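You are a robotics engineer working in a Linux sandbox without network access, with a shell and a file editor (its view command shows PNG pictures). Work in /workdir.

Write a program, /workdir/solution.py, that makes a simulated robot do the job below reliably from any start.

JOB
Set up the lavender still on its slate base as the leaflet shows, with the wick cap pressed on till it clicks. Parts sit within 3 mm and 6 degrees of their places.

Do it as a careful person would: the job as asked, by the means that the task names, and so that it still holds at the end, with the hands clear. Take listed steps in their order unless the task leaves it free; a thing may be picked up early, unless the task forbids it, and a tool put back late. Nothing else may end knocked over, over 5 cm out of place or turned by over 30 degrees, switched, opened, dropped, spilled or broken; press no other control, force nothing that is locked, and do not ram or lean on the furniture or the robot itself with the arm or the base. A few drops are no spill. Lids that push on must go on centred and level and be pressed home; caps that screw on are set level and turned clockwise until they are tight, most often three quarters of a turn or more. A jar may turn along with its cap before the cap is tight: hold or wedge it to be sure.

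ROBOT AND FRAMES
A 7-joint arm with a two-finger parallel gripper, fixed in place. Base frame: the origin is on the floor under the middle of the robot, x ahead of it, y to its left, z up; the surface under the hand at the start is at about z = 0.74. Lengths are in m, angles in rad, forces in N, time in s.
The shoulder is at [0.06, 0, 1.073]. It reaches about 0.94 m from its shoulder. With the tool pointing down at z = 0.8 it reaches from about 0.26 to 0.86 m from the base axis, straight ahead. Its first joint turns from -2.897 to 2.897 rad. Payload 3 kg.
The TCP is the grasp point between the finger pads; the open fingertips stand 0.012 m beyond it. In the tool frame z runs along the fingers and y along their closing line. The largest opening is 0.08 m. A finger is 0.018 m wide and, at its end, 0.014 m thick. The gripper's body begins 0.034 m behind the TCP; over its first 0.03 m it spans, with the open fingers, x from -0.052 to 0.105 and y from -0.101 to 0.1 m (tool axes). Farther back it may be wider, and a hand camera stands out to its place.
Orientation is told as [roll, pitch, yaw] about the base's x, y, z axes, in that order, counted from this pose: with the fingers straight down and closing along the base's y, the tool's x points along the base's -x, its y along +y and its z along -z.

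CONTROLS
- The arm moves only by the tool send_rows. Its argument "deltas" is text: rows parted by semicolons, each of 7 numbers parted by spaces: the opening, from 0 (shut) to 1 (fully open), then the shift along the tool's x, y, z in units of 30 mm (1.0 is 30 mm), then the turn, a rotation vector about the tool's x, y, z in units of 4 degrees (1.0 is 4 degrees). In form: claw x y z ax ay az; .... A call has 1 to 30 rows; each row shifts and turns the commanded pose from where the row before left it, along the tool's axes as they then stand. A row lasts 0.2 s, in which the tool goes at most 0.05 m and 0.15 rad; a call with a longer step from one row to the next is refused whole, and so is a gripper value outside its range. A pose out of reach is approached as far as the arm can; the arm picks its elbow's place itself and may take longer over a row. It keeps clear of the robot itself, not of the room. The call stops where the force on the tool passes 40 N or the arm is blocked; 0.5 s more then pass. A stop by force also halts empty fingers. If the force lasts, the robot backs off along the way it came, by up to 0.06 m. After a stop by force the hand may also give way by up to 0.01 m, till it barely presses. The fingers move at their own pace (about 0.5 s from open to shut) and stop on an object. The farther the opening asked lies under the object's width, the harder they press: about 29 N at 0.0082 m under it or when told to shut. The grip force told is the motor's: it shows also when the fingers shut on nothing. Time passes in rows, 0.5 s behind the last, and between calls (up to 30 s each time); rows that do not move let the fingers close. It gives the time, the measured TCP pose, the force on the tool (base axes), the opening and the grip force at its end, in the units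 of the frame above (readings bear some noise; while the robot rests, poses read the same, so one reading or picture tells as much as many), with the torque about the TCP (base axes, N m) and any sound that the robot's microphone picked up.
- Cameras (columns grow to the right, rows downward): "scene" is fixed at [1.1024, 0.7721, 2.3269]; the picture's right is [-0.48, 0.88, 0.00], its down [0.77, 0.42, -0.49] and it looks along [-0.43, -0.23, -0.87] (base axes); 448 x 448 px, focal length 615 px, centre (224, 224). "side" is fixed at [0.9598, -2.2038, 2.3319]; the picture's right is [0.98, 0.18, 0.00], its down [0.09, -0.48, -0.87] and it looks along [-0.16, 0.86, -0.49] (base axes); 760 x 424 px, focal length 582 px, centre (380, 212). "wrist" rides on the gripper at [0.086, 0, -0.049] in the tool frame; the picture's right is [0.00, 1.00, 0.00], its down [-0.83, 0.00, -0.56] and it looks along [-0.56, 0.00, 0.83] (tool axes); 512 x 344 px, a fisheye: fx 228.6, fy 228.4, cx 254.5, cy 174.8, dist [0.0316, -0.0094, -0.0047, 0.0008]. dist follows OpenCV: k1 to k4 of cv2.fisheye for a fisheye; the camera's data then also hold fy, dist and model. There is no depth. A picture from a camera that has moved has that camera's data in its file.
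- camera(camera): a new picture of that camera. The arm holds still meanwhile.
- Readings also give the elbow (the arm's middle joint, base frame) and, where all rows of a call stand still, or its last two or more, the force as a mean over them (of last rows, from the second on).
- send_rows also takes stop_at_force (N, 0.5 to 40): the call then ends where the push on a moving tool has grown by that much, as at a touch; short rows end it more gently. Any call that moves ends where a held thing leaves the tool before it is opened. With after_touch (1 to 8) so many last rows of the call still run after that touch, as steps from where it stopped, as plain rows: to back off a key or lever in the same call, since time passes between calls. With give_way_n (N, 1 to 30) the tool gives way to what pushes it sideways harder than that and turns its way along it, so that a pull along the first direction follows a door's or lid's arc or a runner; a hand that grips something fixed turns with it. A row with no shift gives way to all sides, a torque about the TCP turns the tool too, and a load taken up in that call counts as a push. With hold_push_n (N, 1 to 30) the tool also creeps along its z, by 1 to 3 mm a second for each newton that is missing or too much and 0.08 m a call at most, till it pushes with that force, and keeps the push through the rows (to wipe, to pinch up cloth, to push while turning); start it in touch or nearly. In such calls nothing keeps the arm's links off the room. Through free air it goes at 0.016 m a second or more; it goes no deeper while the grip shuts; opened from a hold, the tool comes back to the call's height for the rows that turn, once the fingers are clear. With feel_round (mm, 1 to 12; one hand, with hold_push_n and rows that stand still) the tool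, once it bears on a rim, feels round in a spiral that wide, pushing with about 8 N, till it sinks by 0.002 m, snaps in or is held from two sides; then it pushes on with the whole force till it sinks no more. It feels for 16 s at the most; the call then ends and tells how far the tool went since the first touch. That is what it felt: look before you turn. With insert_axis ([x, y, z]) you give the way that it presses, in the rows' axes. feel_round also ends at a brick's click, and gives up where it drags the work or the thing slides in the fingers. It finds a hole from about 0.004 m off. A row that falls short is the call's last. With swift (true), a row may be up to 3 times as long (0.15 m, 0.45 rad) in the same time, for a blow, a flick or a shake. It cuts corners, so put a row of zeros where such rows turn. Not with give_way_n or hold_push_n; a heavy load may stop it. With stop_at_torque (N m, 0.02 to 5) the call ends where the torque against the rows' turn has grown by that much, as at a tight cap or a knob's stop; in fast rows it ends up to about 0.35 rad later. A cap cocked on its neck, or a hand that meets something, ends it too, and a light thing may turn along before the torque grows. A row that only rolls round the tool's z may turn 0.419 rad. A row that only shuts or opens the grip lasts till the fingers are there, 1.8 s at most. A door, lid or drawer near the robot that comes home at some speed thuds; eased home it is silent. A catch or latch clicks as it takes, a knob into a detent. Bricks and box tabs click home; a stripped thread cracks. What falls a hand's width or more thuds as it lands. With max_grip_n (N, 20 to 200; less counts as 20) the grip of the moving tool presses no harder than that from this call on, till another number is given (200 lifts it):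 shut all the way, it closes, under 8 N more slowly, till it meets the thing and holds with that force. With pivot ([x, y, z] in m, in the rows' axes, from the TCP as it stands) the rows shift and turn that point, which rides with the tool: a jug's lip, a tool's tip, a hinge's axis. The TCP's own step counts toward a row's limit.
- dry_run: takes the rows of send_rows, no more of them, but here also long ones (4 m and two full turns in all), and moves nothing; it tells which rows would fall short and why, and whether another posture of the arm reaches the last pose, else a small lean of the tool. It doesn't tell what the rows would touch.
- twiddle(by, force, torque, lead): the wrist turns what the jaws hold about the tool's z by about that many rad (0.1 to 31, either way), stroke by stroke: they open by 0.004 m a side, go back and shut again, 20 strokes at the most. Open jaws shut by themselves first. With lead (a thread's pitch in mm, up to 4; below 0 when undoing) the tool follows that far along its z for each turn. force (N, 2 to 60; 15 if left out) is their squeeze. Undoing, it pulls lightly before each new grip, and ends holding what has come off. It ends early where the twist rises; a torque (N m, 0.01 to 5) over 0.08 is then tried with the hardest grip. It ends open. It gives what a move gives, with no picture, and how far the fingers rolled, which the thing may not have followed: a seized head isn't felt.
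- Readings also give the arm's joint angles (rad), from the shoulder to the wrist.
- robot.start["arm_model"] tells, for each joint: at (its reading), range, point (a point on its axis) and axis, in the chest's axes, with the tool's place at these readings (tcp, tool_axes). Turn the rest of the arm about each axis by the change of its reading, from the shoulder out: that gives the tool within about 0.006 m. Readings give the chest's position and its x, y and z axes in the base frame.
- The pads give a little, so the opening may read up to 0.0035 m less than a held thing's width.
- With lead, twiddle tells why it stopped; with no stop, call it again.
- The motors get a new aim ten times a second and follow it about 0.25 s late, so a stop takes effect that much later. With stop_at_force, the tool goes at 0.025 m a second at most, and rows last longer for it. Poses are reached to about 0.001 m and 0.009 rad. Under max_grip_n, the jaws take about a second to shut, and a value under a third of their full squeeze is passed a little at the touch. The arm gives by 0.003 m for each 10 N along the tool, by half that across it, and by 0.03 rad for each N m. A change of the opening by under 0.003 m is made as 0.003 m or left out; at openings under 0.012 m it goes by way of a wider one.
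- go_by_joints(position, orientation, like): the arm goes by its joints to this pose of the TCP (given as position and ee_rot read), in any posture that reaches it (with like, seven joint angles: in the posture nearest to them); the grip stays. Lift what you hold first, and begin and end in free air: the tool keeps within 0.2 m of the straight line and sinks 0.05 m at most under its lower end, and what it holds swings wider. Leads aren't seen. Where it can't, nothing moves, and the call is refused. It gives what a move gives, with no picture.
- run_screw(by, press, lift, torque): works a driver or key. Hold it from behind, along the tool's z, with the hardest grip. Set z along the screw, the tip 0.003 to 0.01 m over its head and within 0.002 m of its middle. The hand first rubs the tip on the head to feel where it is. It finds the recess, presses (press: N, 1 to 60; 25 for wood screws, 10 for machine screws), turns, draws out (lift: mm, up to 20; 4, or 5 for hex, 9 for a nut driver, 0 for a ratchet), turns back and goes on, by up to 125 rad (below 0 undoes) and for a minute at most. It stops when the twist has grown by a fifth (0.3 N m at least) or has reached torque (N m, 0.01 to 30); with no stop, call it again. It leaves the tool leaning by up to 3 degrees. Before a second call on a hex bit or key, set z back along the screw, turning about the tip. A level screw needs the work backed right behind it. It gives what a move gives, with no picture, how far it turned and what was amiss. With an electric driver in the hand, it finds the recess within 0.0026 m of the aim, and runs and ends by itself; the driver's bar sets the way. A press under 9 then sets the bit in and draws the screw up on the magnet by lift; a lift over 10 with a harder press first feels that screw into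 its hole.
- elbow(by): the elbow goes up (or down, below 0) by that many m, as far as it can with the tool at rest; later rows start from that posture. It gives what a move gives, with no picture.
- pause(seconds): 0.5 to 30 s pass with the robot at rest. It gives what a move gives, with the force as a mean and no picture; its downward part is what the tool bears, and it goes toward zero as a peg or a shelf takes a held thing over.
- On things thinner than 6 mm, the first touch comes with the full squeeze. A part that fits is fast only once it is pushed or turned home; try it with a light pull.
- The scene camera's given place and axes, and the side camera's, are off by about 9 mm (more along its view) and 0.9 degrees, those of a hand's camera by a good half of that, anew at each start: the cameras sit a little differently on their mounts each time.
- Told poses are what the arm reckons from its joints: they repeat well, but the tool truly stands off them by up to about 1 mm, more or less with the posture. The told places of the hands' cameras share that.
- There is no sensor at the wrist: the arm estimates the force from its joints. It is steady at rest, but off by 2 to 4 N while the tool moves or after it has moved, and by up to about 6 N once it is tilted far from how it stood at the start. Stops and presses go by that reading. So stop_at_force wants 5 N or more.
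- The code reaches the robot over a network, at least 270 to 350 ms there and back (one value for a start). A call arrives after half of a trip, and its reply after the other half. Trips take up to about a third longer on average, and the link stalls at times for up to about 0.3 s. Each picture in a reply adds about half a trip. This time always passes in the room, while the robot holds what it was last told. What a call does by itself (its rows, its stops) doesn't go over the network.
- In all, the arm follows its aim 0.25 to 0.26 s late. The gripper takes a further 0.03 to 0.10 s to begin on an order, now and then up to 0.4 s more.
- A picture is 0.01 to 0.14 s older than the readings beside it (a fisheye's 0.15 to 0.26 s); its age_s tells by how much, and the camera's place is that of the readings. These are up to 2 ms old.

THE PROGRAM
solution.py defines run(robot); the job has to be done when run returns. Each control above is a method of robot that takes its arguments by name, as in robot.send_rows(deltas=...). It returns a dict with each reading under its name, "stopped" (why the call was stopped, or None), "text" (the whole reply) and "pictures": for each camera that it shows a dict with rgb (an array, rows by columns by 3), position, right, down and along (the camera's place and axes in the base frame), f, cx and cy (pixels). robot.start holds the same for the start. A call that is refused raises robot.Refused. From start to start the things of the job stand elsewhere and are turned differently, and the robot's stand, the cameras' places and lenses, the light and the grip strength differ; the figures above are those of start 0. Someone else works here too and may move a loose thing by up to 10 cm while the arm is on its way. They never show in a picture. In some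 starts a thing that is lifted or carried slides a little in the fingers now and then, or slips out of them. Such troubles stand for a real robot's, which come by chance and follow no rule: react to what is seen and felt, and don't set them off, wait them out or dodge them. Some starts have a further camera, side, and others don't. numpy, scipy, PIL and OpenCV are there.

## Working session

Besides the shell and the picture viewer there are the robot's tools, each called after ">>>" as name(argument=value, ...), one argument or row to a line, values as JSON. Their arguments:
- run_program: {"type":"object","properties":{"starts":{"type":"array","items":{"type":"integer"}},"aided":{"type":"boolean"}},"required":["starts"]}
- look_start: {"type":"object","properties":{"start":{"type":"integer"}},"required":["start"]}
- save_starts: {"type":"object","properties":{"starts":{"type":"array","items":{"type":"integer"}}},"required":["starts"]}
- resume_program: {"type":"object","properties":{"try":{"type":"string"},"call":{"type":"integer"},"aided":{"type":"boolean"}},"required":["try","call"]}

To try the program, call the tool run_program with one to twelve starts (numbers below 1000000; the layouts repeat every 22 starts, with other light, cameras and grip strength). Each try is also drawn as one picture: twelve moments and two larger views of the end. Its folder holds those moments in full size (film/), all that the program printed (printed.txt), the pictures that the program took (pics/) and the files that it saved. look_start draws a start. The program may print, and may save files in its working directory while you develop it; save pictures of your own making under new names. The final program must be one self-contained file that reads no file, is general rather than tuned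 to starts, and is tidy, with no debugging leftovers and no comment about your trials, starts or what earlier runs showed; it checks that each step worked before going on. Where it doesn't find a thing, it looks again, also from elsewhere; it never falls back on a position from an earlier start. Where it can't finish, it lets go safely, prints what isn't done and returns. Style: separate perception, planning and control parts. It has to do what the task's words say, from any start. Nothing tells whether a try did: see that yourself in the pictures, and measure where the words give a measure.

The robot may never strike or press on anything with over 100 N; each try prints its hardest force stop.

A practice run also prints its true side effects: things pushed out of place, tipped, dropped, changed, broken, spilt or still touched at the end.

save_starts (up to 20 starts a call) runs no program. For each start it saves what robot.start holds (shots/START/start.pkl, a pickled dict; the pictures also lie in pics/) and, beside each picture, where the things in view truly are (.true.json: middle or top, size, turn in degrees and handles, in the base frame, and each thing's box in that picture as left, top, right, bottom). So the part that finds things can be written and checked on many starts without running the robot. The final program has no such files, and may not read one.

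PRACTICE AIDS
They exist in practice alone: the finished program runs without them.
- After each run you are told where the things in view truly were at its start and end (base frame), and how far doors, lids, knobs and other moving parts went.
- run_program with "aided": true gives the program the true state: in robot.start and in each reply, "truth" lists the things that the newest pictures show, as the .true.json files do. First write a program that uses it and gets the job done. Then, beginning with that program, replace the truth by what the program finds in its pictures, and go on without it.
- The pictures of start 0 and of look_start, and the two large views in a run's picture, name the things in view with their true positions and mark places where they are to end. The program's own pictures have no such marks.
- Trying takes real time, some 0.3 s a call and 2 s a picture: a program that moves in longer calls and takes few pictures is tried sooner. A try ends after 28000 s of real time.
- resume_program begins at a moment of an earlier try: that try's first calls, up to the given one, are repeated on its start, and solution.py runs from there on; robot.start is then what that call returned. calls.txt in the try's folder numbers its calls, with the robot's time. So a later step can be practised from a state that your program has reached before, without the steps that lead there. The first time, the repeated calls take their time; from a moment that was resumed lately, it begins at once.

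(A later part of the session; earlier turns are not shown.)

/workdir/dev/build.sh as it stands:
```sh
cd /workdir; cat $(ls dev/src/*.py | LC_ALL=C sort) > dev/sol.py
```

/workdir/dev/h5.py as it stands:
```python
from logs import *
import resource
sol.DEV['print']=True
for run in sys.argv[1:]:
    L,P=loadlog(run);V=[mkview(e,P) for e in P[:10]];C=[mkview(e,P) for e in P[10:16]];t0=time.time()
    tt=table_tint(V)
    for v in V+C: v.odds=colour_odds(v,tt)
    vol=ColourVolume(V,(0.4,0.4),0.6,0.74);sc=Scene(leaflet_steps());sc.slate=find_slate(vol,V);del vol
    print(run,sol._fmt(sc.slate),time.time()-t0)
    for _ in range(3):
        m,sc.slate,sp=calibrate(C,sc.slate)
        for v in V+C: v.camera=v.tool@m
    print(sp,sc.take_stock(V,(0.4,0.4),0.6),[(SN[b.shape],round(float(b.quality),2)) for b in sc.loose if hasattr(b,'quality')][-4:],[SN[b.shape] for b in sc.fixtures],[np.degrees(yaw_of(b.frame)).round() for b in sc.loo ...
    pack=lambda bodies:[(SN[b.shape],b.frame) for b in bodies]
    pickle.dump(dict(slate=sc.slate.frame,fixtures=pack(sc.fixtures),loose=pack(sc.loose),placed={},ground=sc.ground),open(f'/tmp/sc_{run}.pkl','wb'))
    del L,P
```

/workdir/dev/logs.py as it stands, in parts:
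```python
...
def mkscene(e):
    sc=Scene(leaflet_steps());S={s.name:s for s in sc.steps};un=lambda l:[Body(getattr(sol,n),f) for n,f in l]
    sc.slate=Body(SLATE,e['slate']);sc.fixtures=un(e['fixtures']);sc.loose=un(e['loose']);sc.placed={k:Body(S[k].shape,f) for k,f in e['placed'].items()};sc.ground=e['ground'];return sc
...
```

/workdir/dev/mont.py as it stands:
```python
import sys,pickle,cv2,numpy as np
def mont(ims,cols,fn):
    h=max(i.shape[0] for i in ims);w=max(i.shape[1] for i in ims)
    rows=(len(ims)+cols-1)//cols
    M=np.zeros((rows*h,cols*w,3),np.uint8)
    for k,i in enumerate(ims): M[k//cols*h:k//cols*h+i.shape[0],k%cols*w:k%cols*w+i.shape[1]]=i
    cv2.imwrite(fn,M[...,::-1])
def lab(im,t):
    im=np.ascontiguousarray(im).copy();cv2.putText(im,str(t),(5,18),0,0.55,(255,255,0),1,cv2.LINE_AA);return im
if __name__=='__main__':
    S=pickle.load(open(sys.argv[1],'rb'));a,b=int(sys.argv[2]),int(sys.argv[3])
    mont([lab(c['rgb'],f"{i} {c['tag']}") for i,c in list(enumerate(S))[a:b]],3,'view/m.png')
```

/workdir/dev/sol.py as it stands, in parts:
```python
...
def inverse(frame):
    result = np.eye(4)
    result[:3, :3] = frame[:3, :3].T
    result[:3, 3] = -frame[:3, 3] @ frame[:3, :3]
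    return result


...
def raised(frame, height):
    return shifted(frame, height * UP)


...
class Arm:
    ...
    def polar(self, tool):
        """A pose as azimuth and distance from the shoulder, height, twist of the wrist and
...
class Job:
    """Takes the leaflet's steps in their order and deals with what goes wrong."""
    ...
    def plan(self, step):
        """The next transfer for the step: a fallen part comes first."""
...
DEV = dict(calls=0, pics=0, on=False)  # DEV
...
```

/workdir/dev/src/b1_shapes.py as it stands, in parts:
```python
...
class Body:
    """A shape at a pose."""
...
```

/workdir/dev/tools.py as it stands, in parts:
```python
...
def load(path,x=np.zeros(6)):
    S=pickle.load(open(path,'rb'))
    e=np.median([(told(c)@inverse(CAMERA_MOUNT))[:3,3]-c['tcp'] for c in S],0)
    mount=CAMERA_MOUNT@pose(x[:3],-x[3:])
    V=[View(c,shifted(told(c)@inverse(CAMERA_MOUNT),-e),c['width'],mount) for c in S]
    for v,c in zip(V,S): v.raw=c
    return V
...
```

```bash
cd /workdir/dev; cat tools.py; sh build.sh; python3 h5.py 010_start3 010_start12 010_start5
```

```text
import sys,pickle,time;sys.path.insert(0,'/workdir/dev')
from sol import *
from mont import mont,lab
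np.set_printoptions(precision=2,suppress=True,linewidth=170)
def told(c):
    T=np.eye(4);T[:3,:3]=Rotation.from_matrix(np.array([c['right'],c['down'],c['along']]).T).as_matrix();T[:3,3]=c['position'];return T
def load(path,x=np.zeros(6)):
    S=pickle.load(open(path,'rb'))
    e=np.median([(told(c)@inverse(CAMERA_MOUNT))[:3,3]-c['tcp'] for c in S],0)
    mount=CAMERA_MOUNT@pose(x[:3],-x[3:])
    V=[View(c,shifted(told(c)@inverse(CAMERA_MOUNT),-e),c['width'],mount) for c in S]
    for v,c in zip(V,S): v.raw=c
    return V
def overlay(v,bodies,others=(),size=490,pad=1.25,flip=False,gamma=0.75,box=None):
    px=np.concatenate([v.project(b.cloud()) for b in bodies])
    c=(px.min(0)+px.max(0))/2;h=min((px.max(0)-px.min(0)).max()/2*pad+3,260)
    if box is not None: c,h=np.array(box[:2]),box[2]
    k=size/(2*h)
    M=np.array([[k,0,size/2-k*c[0]],[0,k,size/2-k*c[1]]])
    im=cv2.warpAffine(np.clip(v.rgb,0,255),M,(size,size),flags=cv2.INTER_CUBIC)
    im=(255*(np.clip(im,0,255)/255)**gamma).astype(np.uint8)
    for b in bodies:
        o=Outline(v,b,[*others,*[q for q in bodies if q is not b]])
        for p,ou in zip(o.pixels@M[:,:2].T+M[:,2],o.outer):
            cv2.circle(im,tuple(np.rint(p*8).astype(int)),8,(0,255,0) if ou else (0,200,255),-1,cv2.LINE_AA,3)
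    return im[::-1,::-1].copy() if flip else im
def fitprofile(shape,obs,iters=5,view_sd=0.5,corner_sd=1.0,reach=(4,3,2,2,1.5),verbose=True):
    """obs: list of (frame, [views], leeway6, others). Fits the corners of all lathes."""
    L=[s for s in shape.solids if isinstance(s,Lathe)];other=[s for s in shape.solids if not isinstance(s,Lathe)]
    C0=[l.corners.copy() for l in L];C=[c.copy() for c in C0];off=np.cumsum([0]+[len(c) for c in C]);nc=off[-1]
    obs=[list(o) for o in obs];shifts={}
    for it in range(iters):
        sh=Shape(*[Lathe(l.colour,c/MM,at=l.origin[:2]/MM) for l,c in zip(L,C)],*other,period=shape.period)
        rows=[];nv=sum(len(o[1]) for o in obs);N=2*nc+6*len(obs)+3*nv;iv=0
        for io,(fr,vs,lee,oth) in enumerate(obs):
            for v in vs:
                sft=shifts.setdefault(iv,np.zeros(3));b=Body(sh,shifted(fr,sft));o=Outline(v,b,oth)
                if len(o.points):
                    m,cl=o.measure(b.frame,reach[min(it,len(reach)-1)]);R=np.einsum('pi,pik->pk',o.normals,pixel_rates(o,b))
                    J=np.zeros((len(m),N));best=np.full(len(m),0.0004)
                    for il,(l,c) in enumerate(zip(L,C)):
                        q=o.points-l.origin;rz=np.c_[np.hypot(q[:,0],q[:,1]),q[:,2]];er=unit(q*[1,1,0])@b.frame[:3,:3].T
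                        Jr=(R[:,:3]*er).sum(1);Jz=R[:,:3]@b.frame[:3,2]
                        for k in range(len(c)):
                            k2=(k+1)%len(c);d=c[k2]-c[k];t=np.clip((rz-c[k])@d/(d@d+1e-12),0,1);dist=np.linalg.norm(rz-c[k]-t[:,None]*d,axis=1)
                            s=dist<best;best[s]=dist[s];J[s,:2*nc]=0
                            for kk,w in((k,1-t),(k2,t)):
                                J[s,2*(off[il]+kk)]+=(w*Jr)[s]*corner_sd*MM;J[s,2*(off[il]+kk)+1]+=(w*Jz)[s]*corner_sd*MM
                    J[:,2*nc+6*io:2*nc+6*io+6]=R*lee;J[:,2*nc+6*len(obs)+3*iv:][:,:3]=R[:,:3]*view_sd*MM
                    rows.append((J,m,cl*o.weights))
                iv+=1
        J,m,w0=map(np.concatenate,zip(*rows));x=np.zeros(N);prior=np.zeros(N)
        prior[:2*nc]=(np.concatenate(C)-np.concatenate(C0)).ravel()/MM/corner_sd;prior[-3*nv:]=np.concatenate([shifts[i] for i in range(nv)])/MM/view_sd
        for _ in range(8):
            w=w0/(1+((m-J@x)/(0.35*reach[min(it,len(reach)-1)]))**2)**2/2
            H=(J.T*w)@J+np.eye(N);x=np.linalg.solve(H,(J.T*w)@m-prior)
        for il in range(len(C)):
            d=x[2*off[il]:2*off[il+1]].reshape(-1,2)*corner_sd*MM;d[C[il][:,0]==0]=0;C[il]=C[il]+d
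        for io,o in enumerate(obs): o[0]=nudged(Body(sh,o[0]),x[2*nc+6*io:][:6]*o[2])
        for i in range(nv): shifts[i]=shifts[i]+x[2*nc+6*len(obs)+3*i:][:3]*view_sd*MM
    sd=np.sqrt(np.diag(np.linalg.inv(H)))[:2*nc].reshape(-1,2)*corner_sd
    if verbose:
        for il,c in enumerate(C): print('  ',L[il].colour,' '.join(f'({r/MM:.1f}{"?" if s[0]>0.6*corner_sd else ""},{z/MM:.1f}{"?" if s[1]>0.6*corner_sd else ""})' for (r,z),s in zip(c,sd[off[il]:])))
    return Shape(*[Lathe(l.colour,c/MM,at=l.origin[:2]/MM) for l,c in zip(L,C)],*other,period=shape.period),obs,shifts
def fitparams(make,p0,sd,obs,reaches=(6,4,3,2,2,1.5,1.5),verbose=True):
    """make(p)->Shape. obs: list of (frame, views, leeway, others)."""
    p0=np.array(p0,float);sd=np.ones(len(p0))*sd;p=p0.copy();obs=[list(o) for o in obs];n=len(p)
    for reach in reaches:
        sh=make(p);sp=[make(p+0.4*np.minimum(sd[k],1)*np.eye(n)[k]) for k in range(n)];rows=[];N=n+6*len(obs)
        for io,(fr,vs,lee,oth) in enumerate(obs):
            b=Body(sh,fr)
            for v in vs:
                o=Outline(v,b,oth)
                if not len(o.points): continue
                m,cl=o.measure(fr,reach);J=np.zeros((len(m),N));J[:,n+6*io:n+6*io+6]=np.einsum('pi,pik->pk',o.normals,pixel_rates(o,b))*lee
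                eye=apply(inverse(fr),v.eye)
                def disp(s):
                    P,A=s.edges(eye);d,i=cKDTree(np.c_[P,0.002*A]).query(np.c_[o.points,0.002*o.across])
                    return ((v.project(apply(fr,P[i]))-o.pixels)*o.normals).sum(1)
                for k in range(n): J[:,k]=np.clip(disp(sp[k]),-2,2)/(0.4*min(sd[k],1))*sd[k]
                rows.append((J,m,cl*o.weights))
        J,m,w0=map(np.concatenate,zip(*rows));x=np.zeros(N);prior=np.zeros(N);prior[:n]=(p-p0)/sd
        for _ in range(8):
            w=w0/(1+((m-J@x)/(0.4*reach))**2)**2/2;H=(J.T*w)@J+np.eye(N);x=np.linalg.solve(H,(J.T*w)@m-prior)
        p=p+x[:n]*sd
        for io,o in enumerate(obs): o[0]=nudged(Body(sh,o[0]),x[n+6*io:][:6]*o[2])
    if verbose: print('  p',p.round(2),'sd',(np.sqrt(np.diag(np.linalg.inv(H)))[:n]*sd).round(1))
    return make(p),obs,p
def searchyaw(sh,pos,vs,yaws,G,others=()):
    return max((search(Body(sh,upright(pos,y)),vs,G,others) for y in yaws),key=lambda r:r[1])
def truths(V):
    T={}
    for v in V:
        for t in v.raw.get('truth') or []: T[(t['name'],tuple(np.round(t['centre'],2)))]=t
    return list(T.values())
def tbody(t,sh): return Body(sh,upright((*t['centre'][:2],t['foot_top_z'][0]),np.radians(t['yaw'])))
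NAMES={'slate base':SLATE,'spirit burner':BURNER,'small beaker':BEAKER,'wick cap':CAP,'iron leg':LEG,'trivet ring':RING,'copper boiler':BOILER,'cooling bucket':BUCKET,'copper column':COLUMN,'lavender cartridge':CARTRIDGE,'onion head':HEAD}
def load7(k):
    V=load(f'/workdir/runs/007_start{k}/shots.pkl');m,sl=pickle.load(open('/workdir/dev/mounts007.pkl','rb'))[k]
    for v in V: v.camera=v.tool@m
    return V,Body(SLATE,sl)
import sol
SN={v:k for k,v in vars(sol).items() if isinstance(v,Shape)}
NAMES.update({'cooling coil':COIL,'swan neck pipe':PIPE_IN_STAND})

def nudged(b,c): return b.moved(c).frame
010_start3 [429.3, 461.8, 740.0]/[0.0, 0.0, -47.8] 5.539997816085815
scene placed 0 missing [] 
0.13165771164433976 True [('LEG', 0.68), ('LEG', 0.66), ('CAP', 0.57), ('COIL', 0.5)] ['LEAFLET', 'STAND', 'RACK'] [np.float64(78.0), np.float64(78.0)] 30.23226761817932 497
010_start12 [410.9, 576.0, 740.0]/[0.0, 0.0, 68.6] 5.341856241226196
scene placed 0 missing [] 
0.16684396404333865 True [('LEG', 0.61), ('CAP', 0.58), ('LEG', 0.55), ('COIL', 0.47)] ['LEAFLET', 'STAND', 'RACK'] [np.float64(91.0), np.float64(78.0)] 30.923476219177246 526
010_start5 [526.3, 533.2, 740.0]/[0.0, 0.0, -51.0] 5.425296306610107
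scene placed 0 missing [] 
0.11819864295367379 True [('LEG', 0.69), ('COLUMN', 0.69), ('LEG', 0.68), ('COIL', 0.58)] ['LEAFLET', 'STAND', 'RACK'] [np.float64(115.0), np.float64(68.0)] 30.837202072143555 526
```

```bash
cd /workdir/dev; cat > h6.py <<'EOF'
from logs import *
sol.DEV['print']=False
class R:
    def __init__(s,start): s.start=start
import glob
st=pickle.load(open(sorted(glob.glob('/workdir/shots/0/start.pkl'))[0],'rb'))
for run in sys.argv[1:]:
    sc=mkscene(pickle.load(open(f'/tmp/sc_{run}.pkl','rb')))
    job=Job(R(st));job.station.scene=job.scene=job.fitter.scene=job.scout.scene=sc
    print(run)
    for step in sc.steps:
        t0=time.time();tr=job.plan(step)
        tool=tr.tool(tr.body);lean=lambda t:np.degrees(np.arccos(-t[2,2]))
        st_=tr.target@tr.grip.tool
        print(f'{step.name:11s} cost {tr.cost:.2f} aside {tr.aside} lean take {lean(tool):.0f} set {lean(st_):.0f} twist {job.station.arm.polar(tool)[3]:.2f} {job.station.arm.polar(st_)[3]:.2f} t {time.time()-t0:.1f}', np.round(tr.grip.tool[:3,3]*1000,1))
        sc.loose.remove(tr.body);sc.placed[step.name]=Body(step.shape,inverse(sc.slate.frame)@raised(tr.target,-step.drop))
EOF
python3 h6.py 010_start3 010_start12 010_start5
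```

```text
010_start3
burner      cost 1.41 aside False lean take 0 set 0 twist -0.08 -0.17 t 0.3 [ 0.   0.  19.5]
beaker      cost 0.00 aside False lean take 0 set 0 twist 0.10 0.07 t 0.2 [ 0.  0. 28.]
wick cap    cost 0.49 aside False lean take 0 set 0 twist -0.76 -0.80 t 0.2 [ 0.   0.  15.5]
leg 1       cost 0.06 aside False lean take 0 set 0 twist 0.07 0.06 t 1.2 [ 0.  0. 55.]
leg 2       cost 0.10 aside False lean take 0 set 0 twist -1.33 -1.30 t 1.0 [ 0.  0. 55.]
leg 3       cost 0.11 aside False lean take 0 set 0 twist 0.44 0.51 t 0.8 [ 0.  0. 55.]
leg 4       cost 0.11 aside False lean take 0 set 0 twist -0.64 -0.56 t 0.6 [ 0.  0. 55.]
leg 5       cost 0.29 aside False lean take 0 set 0 twist -1.38 -1.26 t 0.4 [ 0.  0. 55.]
leg 6       cost 0.41 aside False lean take 0 set 0 twist 0.78 0.77 t 0.2 [ 0.  0. 55.]
flame ring  cost 0.22 aside False lean take 0 set 0 twist 0.11 0.32 t 0.1 [40.9 23.6 15.5]
drop ring   cost 0.25 aside False lean take 0 set 0 twist -1.33 -0.63 t 0.1 [40.9 23.6 15.5]
boiler      cost 0.01 aside False lean take 0 set 0 twist 0.13 0.04 t 0.2 [ 0.   0.  73.5]
bucket      cost 0.01 aside False lean take 0 set 0 twist 0.13 0.05 t 0.3 [48.9  0.  60. ]
column      cost 1.28 aside False lean take 0 set 0 twist 0.05 0.04 t 0.4 [ 0.  0. 40.]
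coil        cost 0.11 aside False lean take 0 set 0 twist 1.04 0.49 t 0.3 [ 0.  0. 77.]
cartridge   cost 0.51 aside False lean take nan set 0 twist -0.18 -0.17 t 0.2 [ 0.  0. 24.]
head        cost 0.92 aside False lean take nan set 0 twist 0.14 0.04 t 0.3 [ 0.  0. 60.]
pipe        cost 1.69 aside False lean take 7 set 7 twist 1.25 1.35 t 0.3 [-5.   0.  84.4]
010_start12
burner      cost 0.99 aside False lean take 0 set 0 twist 1.49 1.66 t 0.3 [ 0.   0.  19.5]
beaker      cost 1.21 aside False lean take 8 set 8 twist -0.35 -0.68 t 0.5 [ 0.   0.  29.3]
wick cap    cost 1.09 aside False lean take nan set 0 twist -1.19 -0.85 t 0.3 [ 0.   0.  15.5]
leg 1       cost 0.09 aside False lean take 0 set 0 twist -1.34 -1.35 t 1.0 [ 0.  0. 55.]
leg 2       cost 0.07 aside False lean take 0 set 0 twist 0.50 0.46 t 0.8 [ 0.  0. 55.]
leg 3       cost 0.06 aside False lean take 0 set nan twist -0.24 -0.20 t 0.7 [ 0.  0. 55.]
leg 4       cost 0.03 aside False lean take 0 set 0 twist 1.19 1.14 t 0.6 [ 0.  0. 55.]
leg 5       cost 0.07 aside False lean take 0 set nan twist -0.35 0.62 t 0.4 [ 0.  0. 55.]
leg 6       cost 0.46 aside False lean take 0 set nan twist -0.18 -0.24 t 0.2 [ 0.  0. 55.]
flame ring  cost 0.22 aside False lean take 0 set 0 twist 0.04 0.27 t 0.2 [40.9 23.6 15.5]
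drop ring   cost 0.78 aside False lean take 0 set 0 twist 0.98 1.18 t 0.1 [40.9 23.6 15.5]
boiler      cost 0.00 aside False lean take 0 set 0 twist 0.05 -0.02 t 0.2 [ 0.   0.  73.5]
bucket      cost 0.03 aside False lean take 0 set 0 twist -0.65 -0.43 t 0.3 [48.9  0.  60. ]
column      cost 1.67 aside False lean take 8 set 8 twist 0.41 0.40 t 0.4 [ 0.   0.  41.3]
coil        cost 0.09 aside False lean take 0 set 0 twist 1.45 2.25 t 0.2 [ 0.  0. 77.]
cartridge   cost 1.68 aside False lean take 8 set 8 twist -0.04 -0.02 t 0.3 [ 0.   0.  25.3]
head        cost 1.25 aside False lean take 0 set 0 twist -0.00 -0.02 t 0.4 [ 0.  0. 60.]
pipe        cost 4.44 aside False lean take 11 set 11 twist 0.92 3.27 t 3.1 [30.5  0.  70.9]
010_start5
burner      cost 0.41 aside False lean take 0 set 0 twist 0.45 0.46 t 0.2 [ 0.   0.  19.5]
beaker      cost 4.15 aside False lean take 24 set 24 twist 3.08 2.13 t 0.2 [ 0.  0. 31.]
wick cap    cost 1.37 aside False lean take 0 set 0 twist -0.11 -0.16 t 0.5 [ 0.   0.  15.5]
leg 1       cost 0.09 aside False lean take 0 set 0 twist 0.50 0.48 t 1.1 [ 0.  0. 55.]
leg 2       cost 0.08 aside False lean take 0 set 0 twist -1.03 -1.07 t 1.0 [ 0.  0. 55.]
leg 3       cost 0.05 aside False lean take nan set 0 twist 1.15 1.14 t 0.7 [ 0.  0. 55.]
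leg 4       cost 0.01 aside False lean take 0 set 0 twist -0.25 -0.17 t 0.5 [ 0.  0. 55.]
leg 5       cost 0.08 aside False lean take 0 set 0 twist -1.04 -1.07 t 0.3 [ 0.  0. 55.]
leg 6       cost 0.02 aside False lean take 0 set 0 twist 0.77 0.72 t 0.2 [ 0.  0. 55.]
flame ring  cost 0.24 aside False lean take nan set 0 twist 0.95 1.28 t 0.4 [40.9 23.6 15.5]
drop ring   cost 2.95 aside False lean take 8 set 8 twist 1.97 1.87 t 0.3 [30.3 36.2 16.8]
boiler      cost 1.84 aside False lean take 8 set 8 twist 0.08 0.04 t 0.2 [ 0.   0.  74.8]
bucket      cost 0.00 aside False lean take 0 set 0 twist 0.01 0.00 t 0.3 [48.9  0.  60. ]
column      cost 0.02 aside False lean take 0 set 0 twist 0.04 0.04 t 0.3 [ 0.  0. 40.]
coil        cost 0.05 aside False lean take 0 set 0 twist 1.13 0.46 t 0.2 [ 0.  0. 77.]
cartridge   cost 0.77 aside False lean take nan set 0 twist -0.18 -0.16 t 0.2 [ 0.  0. 24.]
head        cost 0.02 aside False lean take 0 set 0 twist 0.75 0.67 t 0.2 [ 0.  0. 60.]
pipe        cost 8.40 aside False lean take 34 set 34 twist 0.99 1.38 t 12.7 [30.5  0.  70.9]/workdir/dev/h6.py:13: RuntimeWarning: invalid value encountered in arccos
  tool=tr.tool(tr.body);lean=lambda t:np.degrees(np.arccos(-t[2,2]))
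```

```bash
cd /workdir/dev; sh build.sh; cp sol.py ../solution.py
```

```text
(no output)
```

>>> run_program(
  starts=[0,3,5,6,10,11],
  aided=true,
)

```text
start 0: the program ran to its end; ended at 819 s after 404 calls; force stops 0; side effects: none; picture: runs/012_start0/film.png
truly, at the start (base frame, m): slate base middle [0.445, 0.445, 0.751], turned -45.0 degrees; iron leg middle [0.066, 0.529, 0.785], turned -40.0 degrees; iron leg middle [0.097, 0.503, 0.785], turned -40.0 degrees; iron leg middle [0.128, 0.478, 0.785], turned -40.0 degrees; iron leg middle [0.094, 0.563, 0.785], turned -40.0 degrees; iron leg middle [0.125, 0.537, 0.785], turned -40.0 degrees; iron leg middle [0.156, 0.512, 0.785], turned -40.0 degrees; trivet ring middle [0.57, 0.557, 0.747], turned -56.0 degrees; trivet ring middle [0.167, 0.676, 0.747], turned -53.0 degrees; spirit burner middle [0.347, 0.274, 0.755], turned -140.0 degrees; small beaker middle [0.275, 0.413, 0.761], turned -58.0 degrees; copper boiler middle [0.595, 0.241, 0.777], turned -44.0 degrees; copper column middle [0.443, 0.265, 0.766], turned -130.0 degrees; lavender cartridge middle [0.382, 0.338, 0.753], turned -99.0 degrees; onion head middle [0.773, 0.174, 0.77], turned -69.0 degrees; cooling bucket middle [0.562, 0.043, 0.775], turned 105.0 degrees
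truly, at the end (base frame, m): slate base middle [0.445, 0.445, 0.751], turned -45.0 degrees; iron leg middle [0.428, 0.53, 0.783], turned -72.0 degrees; trivet ring middle [0.5, 0.396, 0.815], turned -45.0 degrees; trivet ring middle [0.397, 0.499, 0.815], turned -45.0 degrees; spirit burner middle [0.394, 0.496, 0.773], turned -127.0 degrees; small beaker middle [0.496, 0.395, 0.779], turned -78.0 degrees; copper boiler middle [0.394, 0.497, 0.851], turned -17.0 degrees; copper column middle [0.395, 0.496, 0.905], turned -104.0 degrees; lavender cartridge middle [0.395, 0.498, 0.906], turned -84.0 degrees; onion head middle [0.395, 0.497, 0.952], turned -30.0 degrees; cooling bucket middle [0.497, 0.395, 0.849], turned 143.0 degrees; cooling coil middle [0.497, 0.395, 0.869], turned -50.0 degrees; swan neck pipe middle [0.446, 0.446, 0.953], turned -45.0 degrees
The still is set up.

start 3: the program ran to its end; ended at 1728 s after 738 calls; force stops 0; side effects: none; picture: runs/012_start3/film.png
truly, at the start (base frame, m): slate base middle [0.429, 0.462, 0.751], turned -48.0 degrees; iron leg middle [0.128, 0.525, 0.785], turned -46.0 degrees; iron leg middle [0.156, 0.496, 0.785], turned -46.0 degrees; iron leg middle [0.184, 0.467, 0.785], turned -46.0 degrees; iron leg middle [0.16, 0.556, 0.785], turned -46.0 degrees; iron leg middle [0.188, 0.527, 0.785], turned -46.0 degrees; iron leg middle [0.215, 0.498, 0.785], turned -46.0 degrees; trivet ring middle [0.229, 0.648, 0.747], turned -42.0 degrees; trivet ring middle [0.023, 0.658, 0.747], turned -162.0 degrees; spirit burner middle [0.536, 0.624, 0.755], turned -99.0 degrees; small beaker middle [0.482, 0.584, 0.761], turned 55.0 degrees; copper boiler middle [0.593, 0.291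, 0.777], turned 151.0 degrees; copper column middle [0.373, 0.316, 0.766], turned -149.0 degrees; lavender cartridge middle [0.661, 0.411, 0.753], turned -177.0 degrees; onion head middle [0.492, 0.125, 0.77], turned -79.0 degrees; cooling bucket middle [0.682, 0.031, 0.775], turned -144.0 degrees
truly, at the end (base frame, m): slate base middle [0.429, 0.462, 0.751], turned -48.0 degrees; iron leg middle [0.391, 0.469, 0.783], turned -69.0 degrees; iron leg middle [0.489, 0.361, 0.783], turned -82.0 degrees; iron leg middle [0.415, 0.548, 0.783], turned -69.0 degrees; iron leg middle [0.514, 0.441, 0.783], turned -51.0 degrees; trivet ring middle [0.383, 0.519, 0.815], turned -47.0 degrees; trivet ring middle [0.479, 0.405, 0.815], turned -168.0 degrees; spirit burner middle [0.381, 0.515, 0.773], turned -64.0 degrees; small beaker middle [0.478, 0.408, 0.779], turned 44.0 degrees; copper boiler middle [0.381, 0.516, 0.851], turned 175.0 degrees; copper column middle [0.38, 0.516, 0.905], turned -137.0 degrees; lavender cartridge middle [0.38, 0.514, 0.906], turned -160.0 degrees; onion head middle [0.38, 0.515, 0.952], turned -52.0 degrees; cooling bucket middle [0.479, 0.408, 0.849], turned -106.0 degrees; cooling coil middle [0.479, 0.409, 0.869], turned -54.0 degrees; swan neck pipe middle [0.308, 0.738, 0.757], turned 16.0 degrees
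At the pipe: the pipe won't go in.
At the pipe: the fingers didn't get hold of a part.
At the pipe: there is no way to take the pipe.
At the pipe: there is no way to take the pipe.
At the pipe: there is no way to take the pipe.
At the pipe: there is no way to take the pipe.
At the pipe: there is no way to take the pipe.
At the pipe: there is no way to take the pipe.
At the pipe: there is no way to take the pipe.
At the pipe: there is no way to take the pipe.
At the pipe: there is no way to take the pipe.
At the pipe: there is no way to take the pipe.
At the pipe: there is no way to take the pipe.
At the pipe: there is no way to take the pipe.
At the pipe: there is no way to take the pipe.
At the pipe: there is no way to take the pipe.
At the pipe: there is no way to take the pipe.
At the pipe: there is no way to take the pipe.
At the pipe: there is no way to take the pipe.
At the pipe: there is no way to take the pipe.
At the pipe: there is no way to take the pipe.
At the pipe: there is no way to take the pipe.
Not done: pipe.

start 5: the program ran to its end; ended at 3251 s after 1410 calls; force stops 0; side effects: none; picture: runs/012_start5/film.png
truly, at the start (base frame, m): slate base middle [0.527, 0.532, 0.751], turned -51.0 degrees; iron leg middle [0.168, 0.579, 0.785], turned -31.0 degrees; iron leg middle [0.203, 0.559, 0.785], turned -31.0 degrees; iron leg middle [0.237, 0.538, 0.785], turned -31.0 degrees; iron leg middle [0.191, 0.617, 0.785], turned -31.0 degrees; iron leg middle [0.225, 0.596, 0.785], turned -31.0 degrees; iron leg middle [0.26, 0.576, 0.785], turned -31.0 degrees; trivet ring middle [0.301, 0.706, 0.747], turned -53.0 degrees; trivet ring middle [0.164, 0.84, 0.747], turned 114.0 degrees; spirit burner middle [0.372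, 0.5, 0.755], turned -166.0 degrees; small beaker middle [0.592, 0.673, 0.761], turned 62.0 degrees; copper boiler middle [0.768, 0.427, 0.777], turned -109.0 degrees; copper column middle [0.457, 0.404, 0.766], turned -124.0 degrees; lavender cartridge middle [0.497, 0.297, 0.753], turned 46.0 degrees; onion head middle [0.647, 0.326, 0.77], turned 37.0 degrees; cooling bucket middle [0.69, 0.111, 0.775], turned 145.0 degrees
truly, at the end (base frame, m): slate base middle [0.527, 0.532, 0.751], turned -51.0 degrees; iron leg middle [0.168, 0.579, 0.785], turned -31.0 degrees; iron leg middle [0.203, 0.559, 0.785], turned -31.0 degrees; iron leg middle [0.237, 0.538, 0.785], turned -31.0 degrees; iron leg middle [0.191, 0.617, 0.785], turned -31.0 degrees; iron leg middle [0.225, 0.596, 0.785], turned -31.0 degrees; iron leg middle [0.26, 0.576, 0.785], turned -31.0 degrees; trivet ring middle [0.301, 0.706, 0.747], turned -53.0 degrees; trivet ring middle [0.164, 0.84, 0.747], turned 114.0 degrees; spirit burner middle [0.483, 0.59, 0.773], turned -161.0 degrees; small beaker middle [0.574, 0.475, 0.779], turned -1.0 degrees; copper boiler middle [0.768, 0.427, 0.777], turned -109.0 degrees; copper column middle [0.457, 0.404, 0.766], turned -124.0 degrees; lavender cartridge middle [0.497, 0.297, 0.753], turned 46.0 degrees; onion head middle [0.647, 0.326, 0.77], turned 37.0 degrees; cooling bucket middle [0.69, 0.111, 0.775], turned 145.0 degrees

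At the wick cap: the wick cap didn't click.
At the wick cap: the wick cap didn't click.
At the wick cap: the wick cap didn't click.
At the wick cap: the wick cap didn't click.
At the wick cap: the wick cap didn't click.
At the wick cap: the wick cap didn't click.
At the wick cap: the wick cap didn't click.
At the wick cap: the wick cap didn't click.
At the wick cap: the wick cap didn't click.
At the wick cap: the wick cap didn't click.
At the wick cap: the wick cap didn't click.
At the wick cap: the wick cap didn't click.
At the wick cap: the wick cap didn't click.
At the wick cap: the wick cap didn't click.
At the wick cap: the wick cap didn't click.
At the wick cap: the wick cap didn't click.
At the wick cap: the wick cap didn't click.
At the wick cap: the wick cap didn't click.
At the wick cap: the wick cap didn't click.
At the wick cap: the wick cap didn't click.
At the wick cap: the wick cap didn't click.
At the wick cap: the wick cap didn't click.
At the wick cap: the wick cap didn't click.
At the wick cap: the wick cap didn't click.
At the wick cap: the wick cap didn't click.
At the wick cap: the wick cap didn't click.
At the wick cap: the wick cap didn't click.
At the wick cap: the wick cap didn't click.
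At the wick cap: the wick cap didn't click.
At the wick cap: the wick cap didn't click.
At the wick cap: the wick cap didn't click.
At the wick cap: the wick cap didn't click.
At the wick cap: the wick cap didn't click.
At the wick cap: the wick cap didn't click.
At the wick cap: the wick cap didn't click.
At the wick cap: the wick cap didn't click.
At the wick cap: the wick cap didn't click.
At the wick cap: the wick cap didn't click.
At the wick cap: the wick cap didn't click.
At the wick cap: the wick cap didn't click.
At the wick cap: the fingertips didn't meet the part where it should be.
At the wick cap: the wick cap didn't click.
At the wick cap: the wick cap didn't click.
At the wick cap: the wick cap didn't click.
At the wick cap: the wick cap didn't click.
At the wick cap: the wick cap didn't click.
At the wick cap: the wick cap didn't click.
At the wick cap: the wick cap didn't click.
At the wick cap: the wick cap didn't click.
At the wick cap: the wick cap didn't click.
At the wick cap: the wick cap didn't click.
At the wick cap: the wick cap didn't click.
At the wick cap: the wick cap didn't click.
Not done: wick cap, leg 1, leg 2, leg 3, leg 4, leg 5, leg 6, flame ring, drop ring, boiler, bucket, column, coil, cartridge, head, pipe.

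start 6: the program ran to its end; ended at 1847 s after 626 calls; force stops 2, the hardest at 40 N; side effects: none; picture: runs/012_start6/film.png
truly, at the start (base frame, m): slate base middle [0.469, 0.501, 0.751], turned -48.0 degrees; iron leg middle [0.22, 0.534, 0.785], turned -59.0 degrees; trivet ring middle [0.265, 0.671, 0.747], turned -47.0 degrees; trivet ring middle [0.039, 0.756, 0.747], turned 45.0 degrees; spirit burner middle [0.233, 0.45, 0.755], turned -125.0 degrees; small beaker middle [0.286, 0.489, 0.761], turned 162.0 degrees; copper boiler middle [0.642, 0.297, 0.777], turned 75.0 degrees; copper column middle [0.396, 0.378, 0.766], turned 114.0 degrees; lavender cartridge middle [0.412, 0.27, 0.753], turned -108.0 degrees; onion head middle [0.54, 0.19, 0.77], turned 132.0 degrees; cooling bucket middle [0.609, 0.096, 0.775], turned -161.0 degrees; cooling coil middle [0.774, 0.213, 0.783], turned -114.0 degrees; swan neck pipe middle [0.442, 0.827, 0.807], turned -71.0 degrees; wick cap middle [0.32, 0.34, 0.752], turned 84.0 degrees
truly, at the end (base frame, m): slate base middle [0.469, 0.501, 0.751], turned -48.0 degrees; iron leg middle [0.375, 0.569, 0.783], turned -69.0 degrees; trivet ring middle [0.52, 0.449, 0.815], turned -48.0 degrees; trivet ring middle [0.417, 0.555, 0.815], turned 72.0 degrees; spirit burner middle [0.42, 0.555, 0.773], turned -149.0 degrees; small beaker middle [0.518, 0.446, 0.779], turned 138.0 degrees; copper boiler middle [0.42, 0.553, 0.851], turned 111.0 degrees; copper column middle [0.421, 0.553, 0.905], turned 127.0 degrees; lavender cartridge middle [0.421, 0.556, 0.906], turned -80.0 degrees; onion head middle [0.421, 0.552, 0.952], turned 172.0 degrees; cooling bucket middle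 [0.517, 0.447, 0.849], turned -127.0 degrees; cooling coil middle [0.518, 0.447, 0.869], turned -50.0 degrees; swan neck pipe middle [0.442, 0.827, 0.807], turned -71.0 degrees; wick cap middle [0.42, 0.555, 0.793], turned 101.0 degrees; leg holder middle [0.18, 0.557, 0.75], turned -59.0 degrees; pipe holder middle [0.442, 0.827, 0.788], turned -71.0 degrees
At the flame ring: a part slipped out of the fingers.
At the pipe: the arm didn't get to where it was sent.
At the pipe: the arm didn't get to where it was sent.
At the pipe: the arm didn't get to where it was sent.
At the pipe: the arm didn't get to where it was sent.
At the pipe: the arm didn't get to where it was sent.
At the pipe: the arm didn't get to where it was sent.
At the pipe: the arm didn't get to where it was sent.
At the pipe: the arm didn't get to where it was sent.
At the pipe: the arm didn't get to where it was sent.
At the pipe: the arm didn't get to where it was sent.
At the pipe: the arm didn't get to where it was sent.
At the pipe: the arm didn't get to where it was sent.
At the pipe: the arm didn't get to where it was sent.
At the pipe: the arm didn't get to where it was sent.
At the pipe: the arm didn't get to where it was sent.
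At the pipe: the arm didn't get to where it was sent.
At the pipe: the arm didn't get to where it was sent.
At the pipe: the arm didn't get to where it was sent.
At the pipe: the arm didn't get to where it was sent.
At the pipe: the arm didn't get to where it was sent.
At the pipe: the arm didn't get to where it was sent.
Not done: pipe.

start 10: the program ran to its end; ended at 1122 s after 550 calls; force stops 0; side effects: none; picture: runs/012_start10/film.png
truly, at the start (base frame, m): slate base middle [0.595, 0.53, 0.751], turned -122.0 degrees; iron leg middle [0.189, 0.542, 0.785], turned -47.0 degrees; iron leg middle [0.216, 0.513, 0.785], turned -47.0 degrees; iron leg middle [0.244, 0.484, 0.785], turned -47.0 degrees; iron leg middle [0.221, 0.572, 0.785], turned -47.0 degrees; iron leg middle [0.248, 0.543, 0.785], turned -47.0 degrees; iron leg middle [0.276, 0.514, 0.785], turned -47.0 degrees; trivet ring middle [0.316, 0.627, 0.747], turned -49.0 degrees; trivet ring middle [0.08, 0.657, 0.747], turned -159.0 degrees; spirit burner middle [0.367, 0.425, 0.755], turned -124.0 degrees; small beaker middle [0.459, 0.329, 0.761], turned -153.0 degrees; copper boiler middle [0.708, 0.308, 0.777], turned -30.0 degrees; copper column middle [0.535, 0.238, 0.766], turned -106.0 degrees; lavender cartridge middle [0.416, 0.256, 0.753], turned 131.0 degrees; onion head middle [0.6, 0.165, 0.77], turned -145.0 degrees; cooling bucket middle [0.7, 0.069, 0.775], turned 45.0 degrees
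truly, at the end (base frame, m): slate base middle [0.595, 0.53, 0.751], turned -122.0 degrees; iron leg middle [0.674, 0.566, 0.783], turned -24.0 degrees; iron leg middle [0.558, 0.517, 0.783], turned -73.0 degrees; iron leg middle [0.513, 0.447, 0.783], turned -74.0 degrees; iron leg middle [0.636, 0.64, 0.783], turned -1.0 degrees; iron leg middle [0.591, 0.569, 0.783], turned -87.0 degrees; iron leg middle [0.596, 0.443, 0.783], turned -84.0 degrees; trivet ring middle [0.559, 0.467, 0.815], turned -123.0 degrees; trivet ring middle [0.631, 0.59, 0.815], turned 118.0 degrees; spirit burner middle [0.633, 0.591, 0.773], turned -55.0 degrees; small beaker middle [0.556, 0.468, 0.779], turned -156.0 degrees; copper boiler middle [0.634, 0.592, 0.851], turned -9.0 degrees; copper column middle [0.634, 0.592, 0.905], turned 131.0 degrees; lavender cartridge middle [0.633, 0.591, 0.906], turned -5.0 degrees; onion head middle [0.634, 0.592, 0.952], turned 158.0 degrees; cooling bucket middle [0.557, 0.469, 0.849], turned 78.0 degrees
At the wick cap: the wick cap sits badly.
At the flame ring: the flame ring won't go in.
At the flame ring: the flame ring won't go in.
The still is set up.

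start 11: the program ran to its end; ended at 1015 s after 478 calls; force stops 0; side effects: none; picture: runs/012_start11/film.png
truly, at the start (base frame, m): slate base middle [0.498, 0.599, 0.751], turned 29.0 degrees; trivet ring middle [0.248, 0.687, 0.747], turned -40.0 degrees; trivet ring middle [0.089, 0.766, 0.747], turned 153.0 degrees; spirit burner middle [0.248, 0.438, 0.755], turned -120.0 degrees; small beaker middle [0.623, 0.474, 0.761], turned -2.0 degrees; copper boiler middle [0.553, 0.293, 0.777], turned -58.0 degrees; copper column middle [0.342, 0.416, 0.766], turned -70.0 degrees; lavender cartridge middle [0.428, 0.327, 0.753], turned 8.0 degrees; onion head middle [0.498, 0.185, 0.77], turned 55.0 degrees; cooling bucket middle [0.622, 0.085, 0.775], turned -170.0 degrees; cooling coil middle [0.766, 0.183, 0.783], turned 14.0 degrees; swan neck pipe middle [0.387, 0.842, 0.807], turned -32.0 degrees; wick cap middle [0.366, 0.297, 0.752], turned -30.0 degrees
truly, at the end (base frame, m): slate base middle [0.498, 0.599, 0.751], turned 29.0 degrees; iron leg middle [0.41, 0.523, 0.783], turned -80.0 degrees; iron leg middle [0.483, 0.563, 0.783], turned -79.0 degrees; iron leg middle [0.536, 0.594, 0.783], turned -79.0 degrees; iron leg middle [0.61, 0.634, 0.783], turned -20.0 degrees; trivet ring middle [0.559, 0.638, 0.815], turned 28.0 degrees; trivet ring middle [0.433, 0.561, 0.815], turned 149.0 degrees; spirit burner middle [0.435, 0.565, 0.773], turned -115.0 degrees; small beaker middle [0.561, 0.634, 0.779], turned 17.0 degrees; copper boiler middle [0.435, 0.564, 0.851], turned -29.0 degrees; copper column middle [0.435, 0.564, 0.905], turned -65.0 degrees; lavender cartridge middle [0.434, 0.564, 0.906], turned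 25.0 degrees; onion head middle [0.434, 0.563, 0.952], turned 77.0 degrees; cooling bucket middle [0.561, 0.634, 0.849], turned -165.0 degrees; cooling coil middle [0.56, 0.635, 0.869], turned 30.0 degrees; swan neck pipe middle [0.387, 0.842, 0.807], turned -32.0 degrees
At the beaker: a part isn't where it was.
At the pipe: a part isn't where it was.
Stopped: not to be found: pipe.
Not done: pipe.
```

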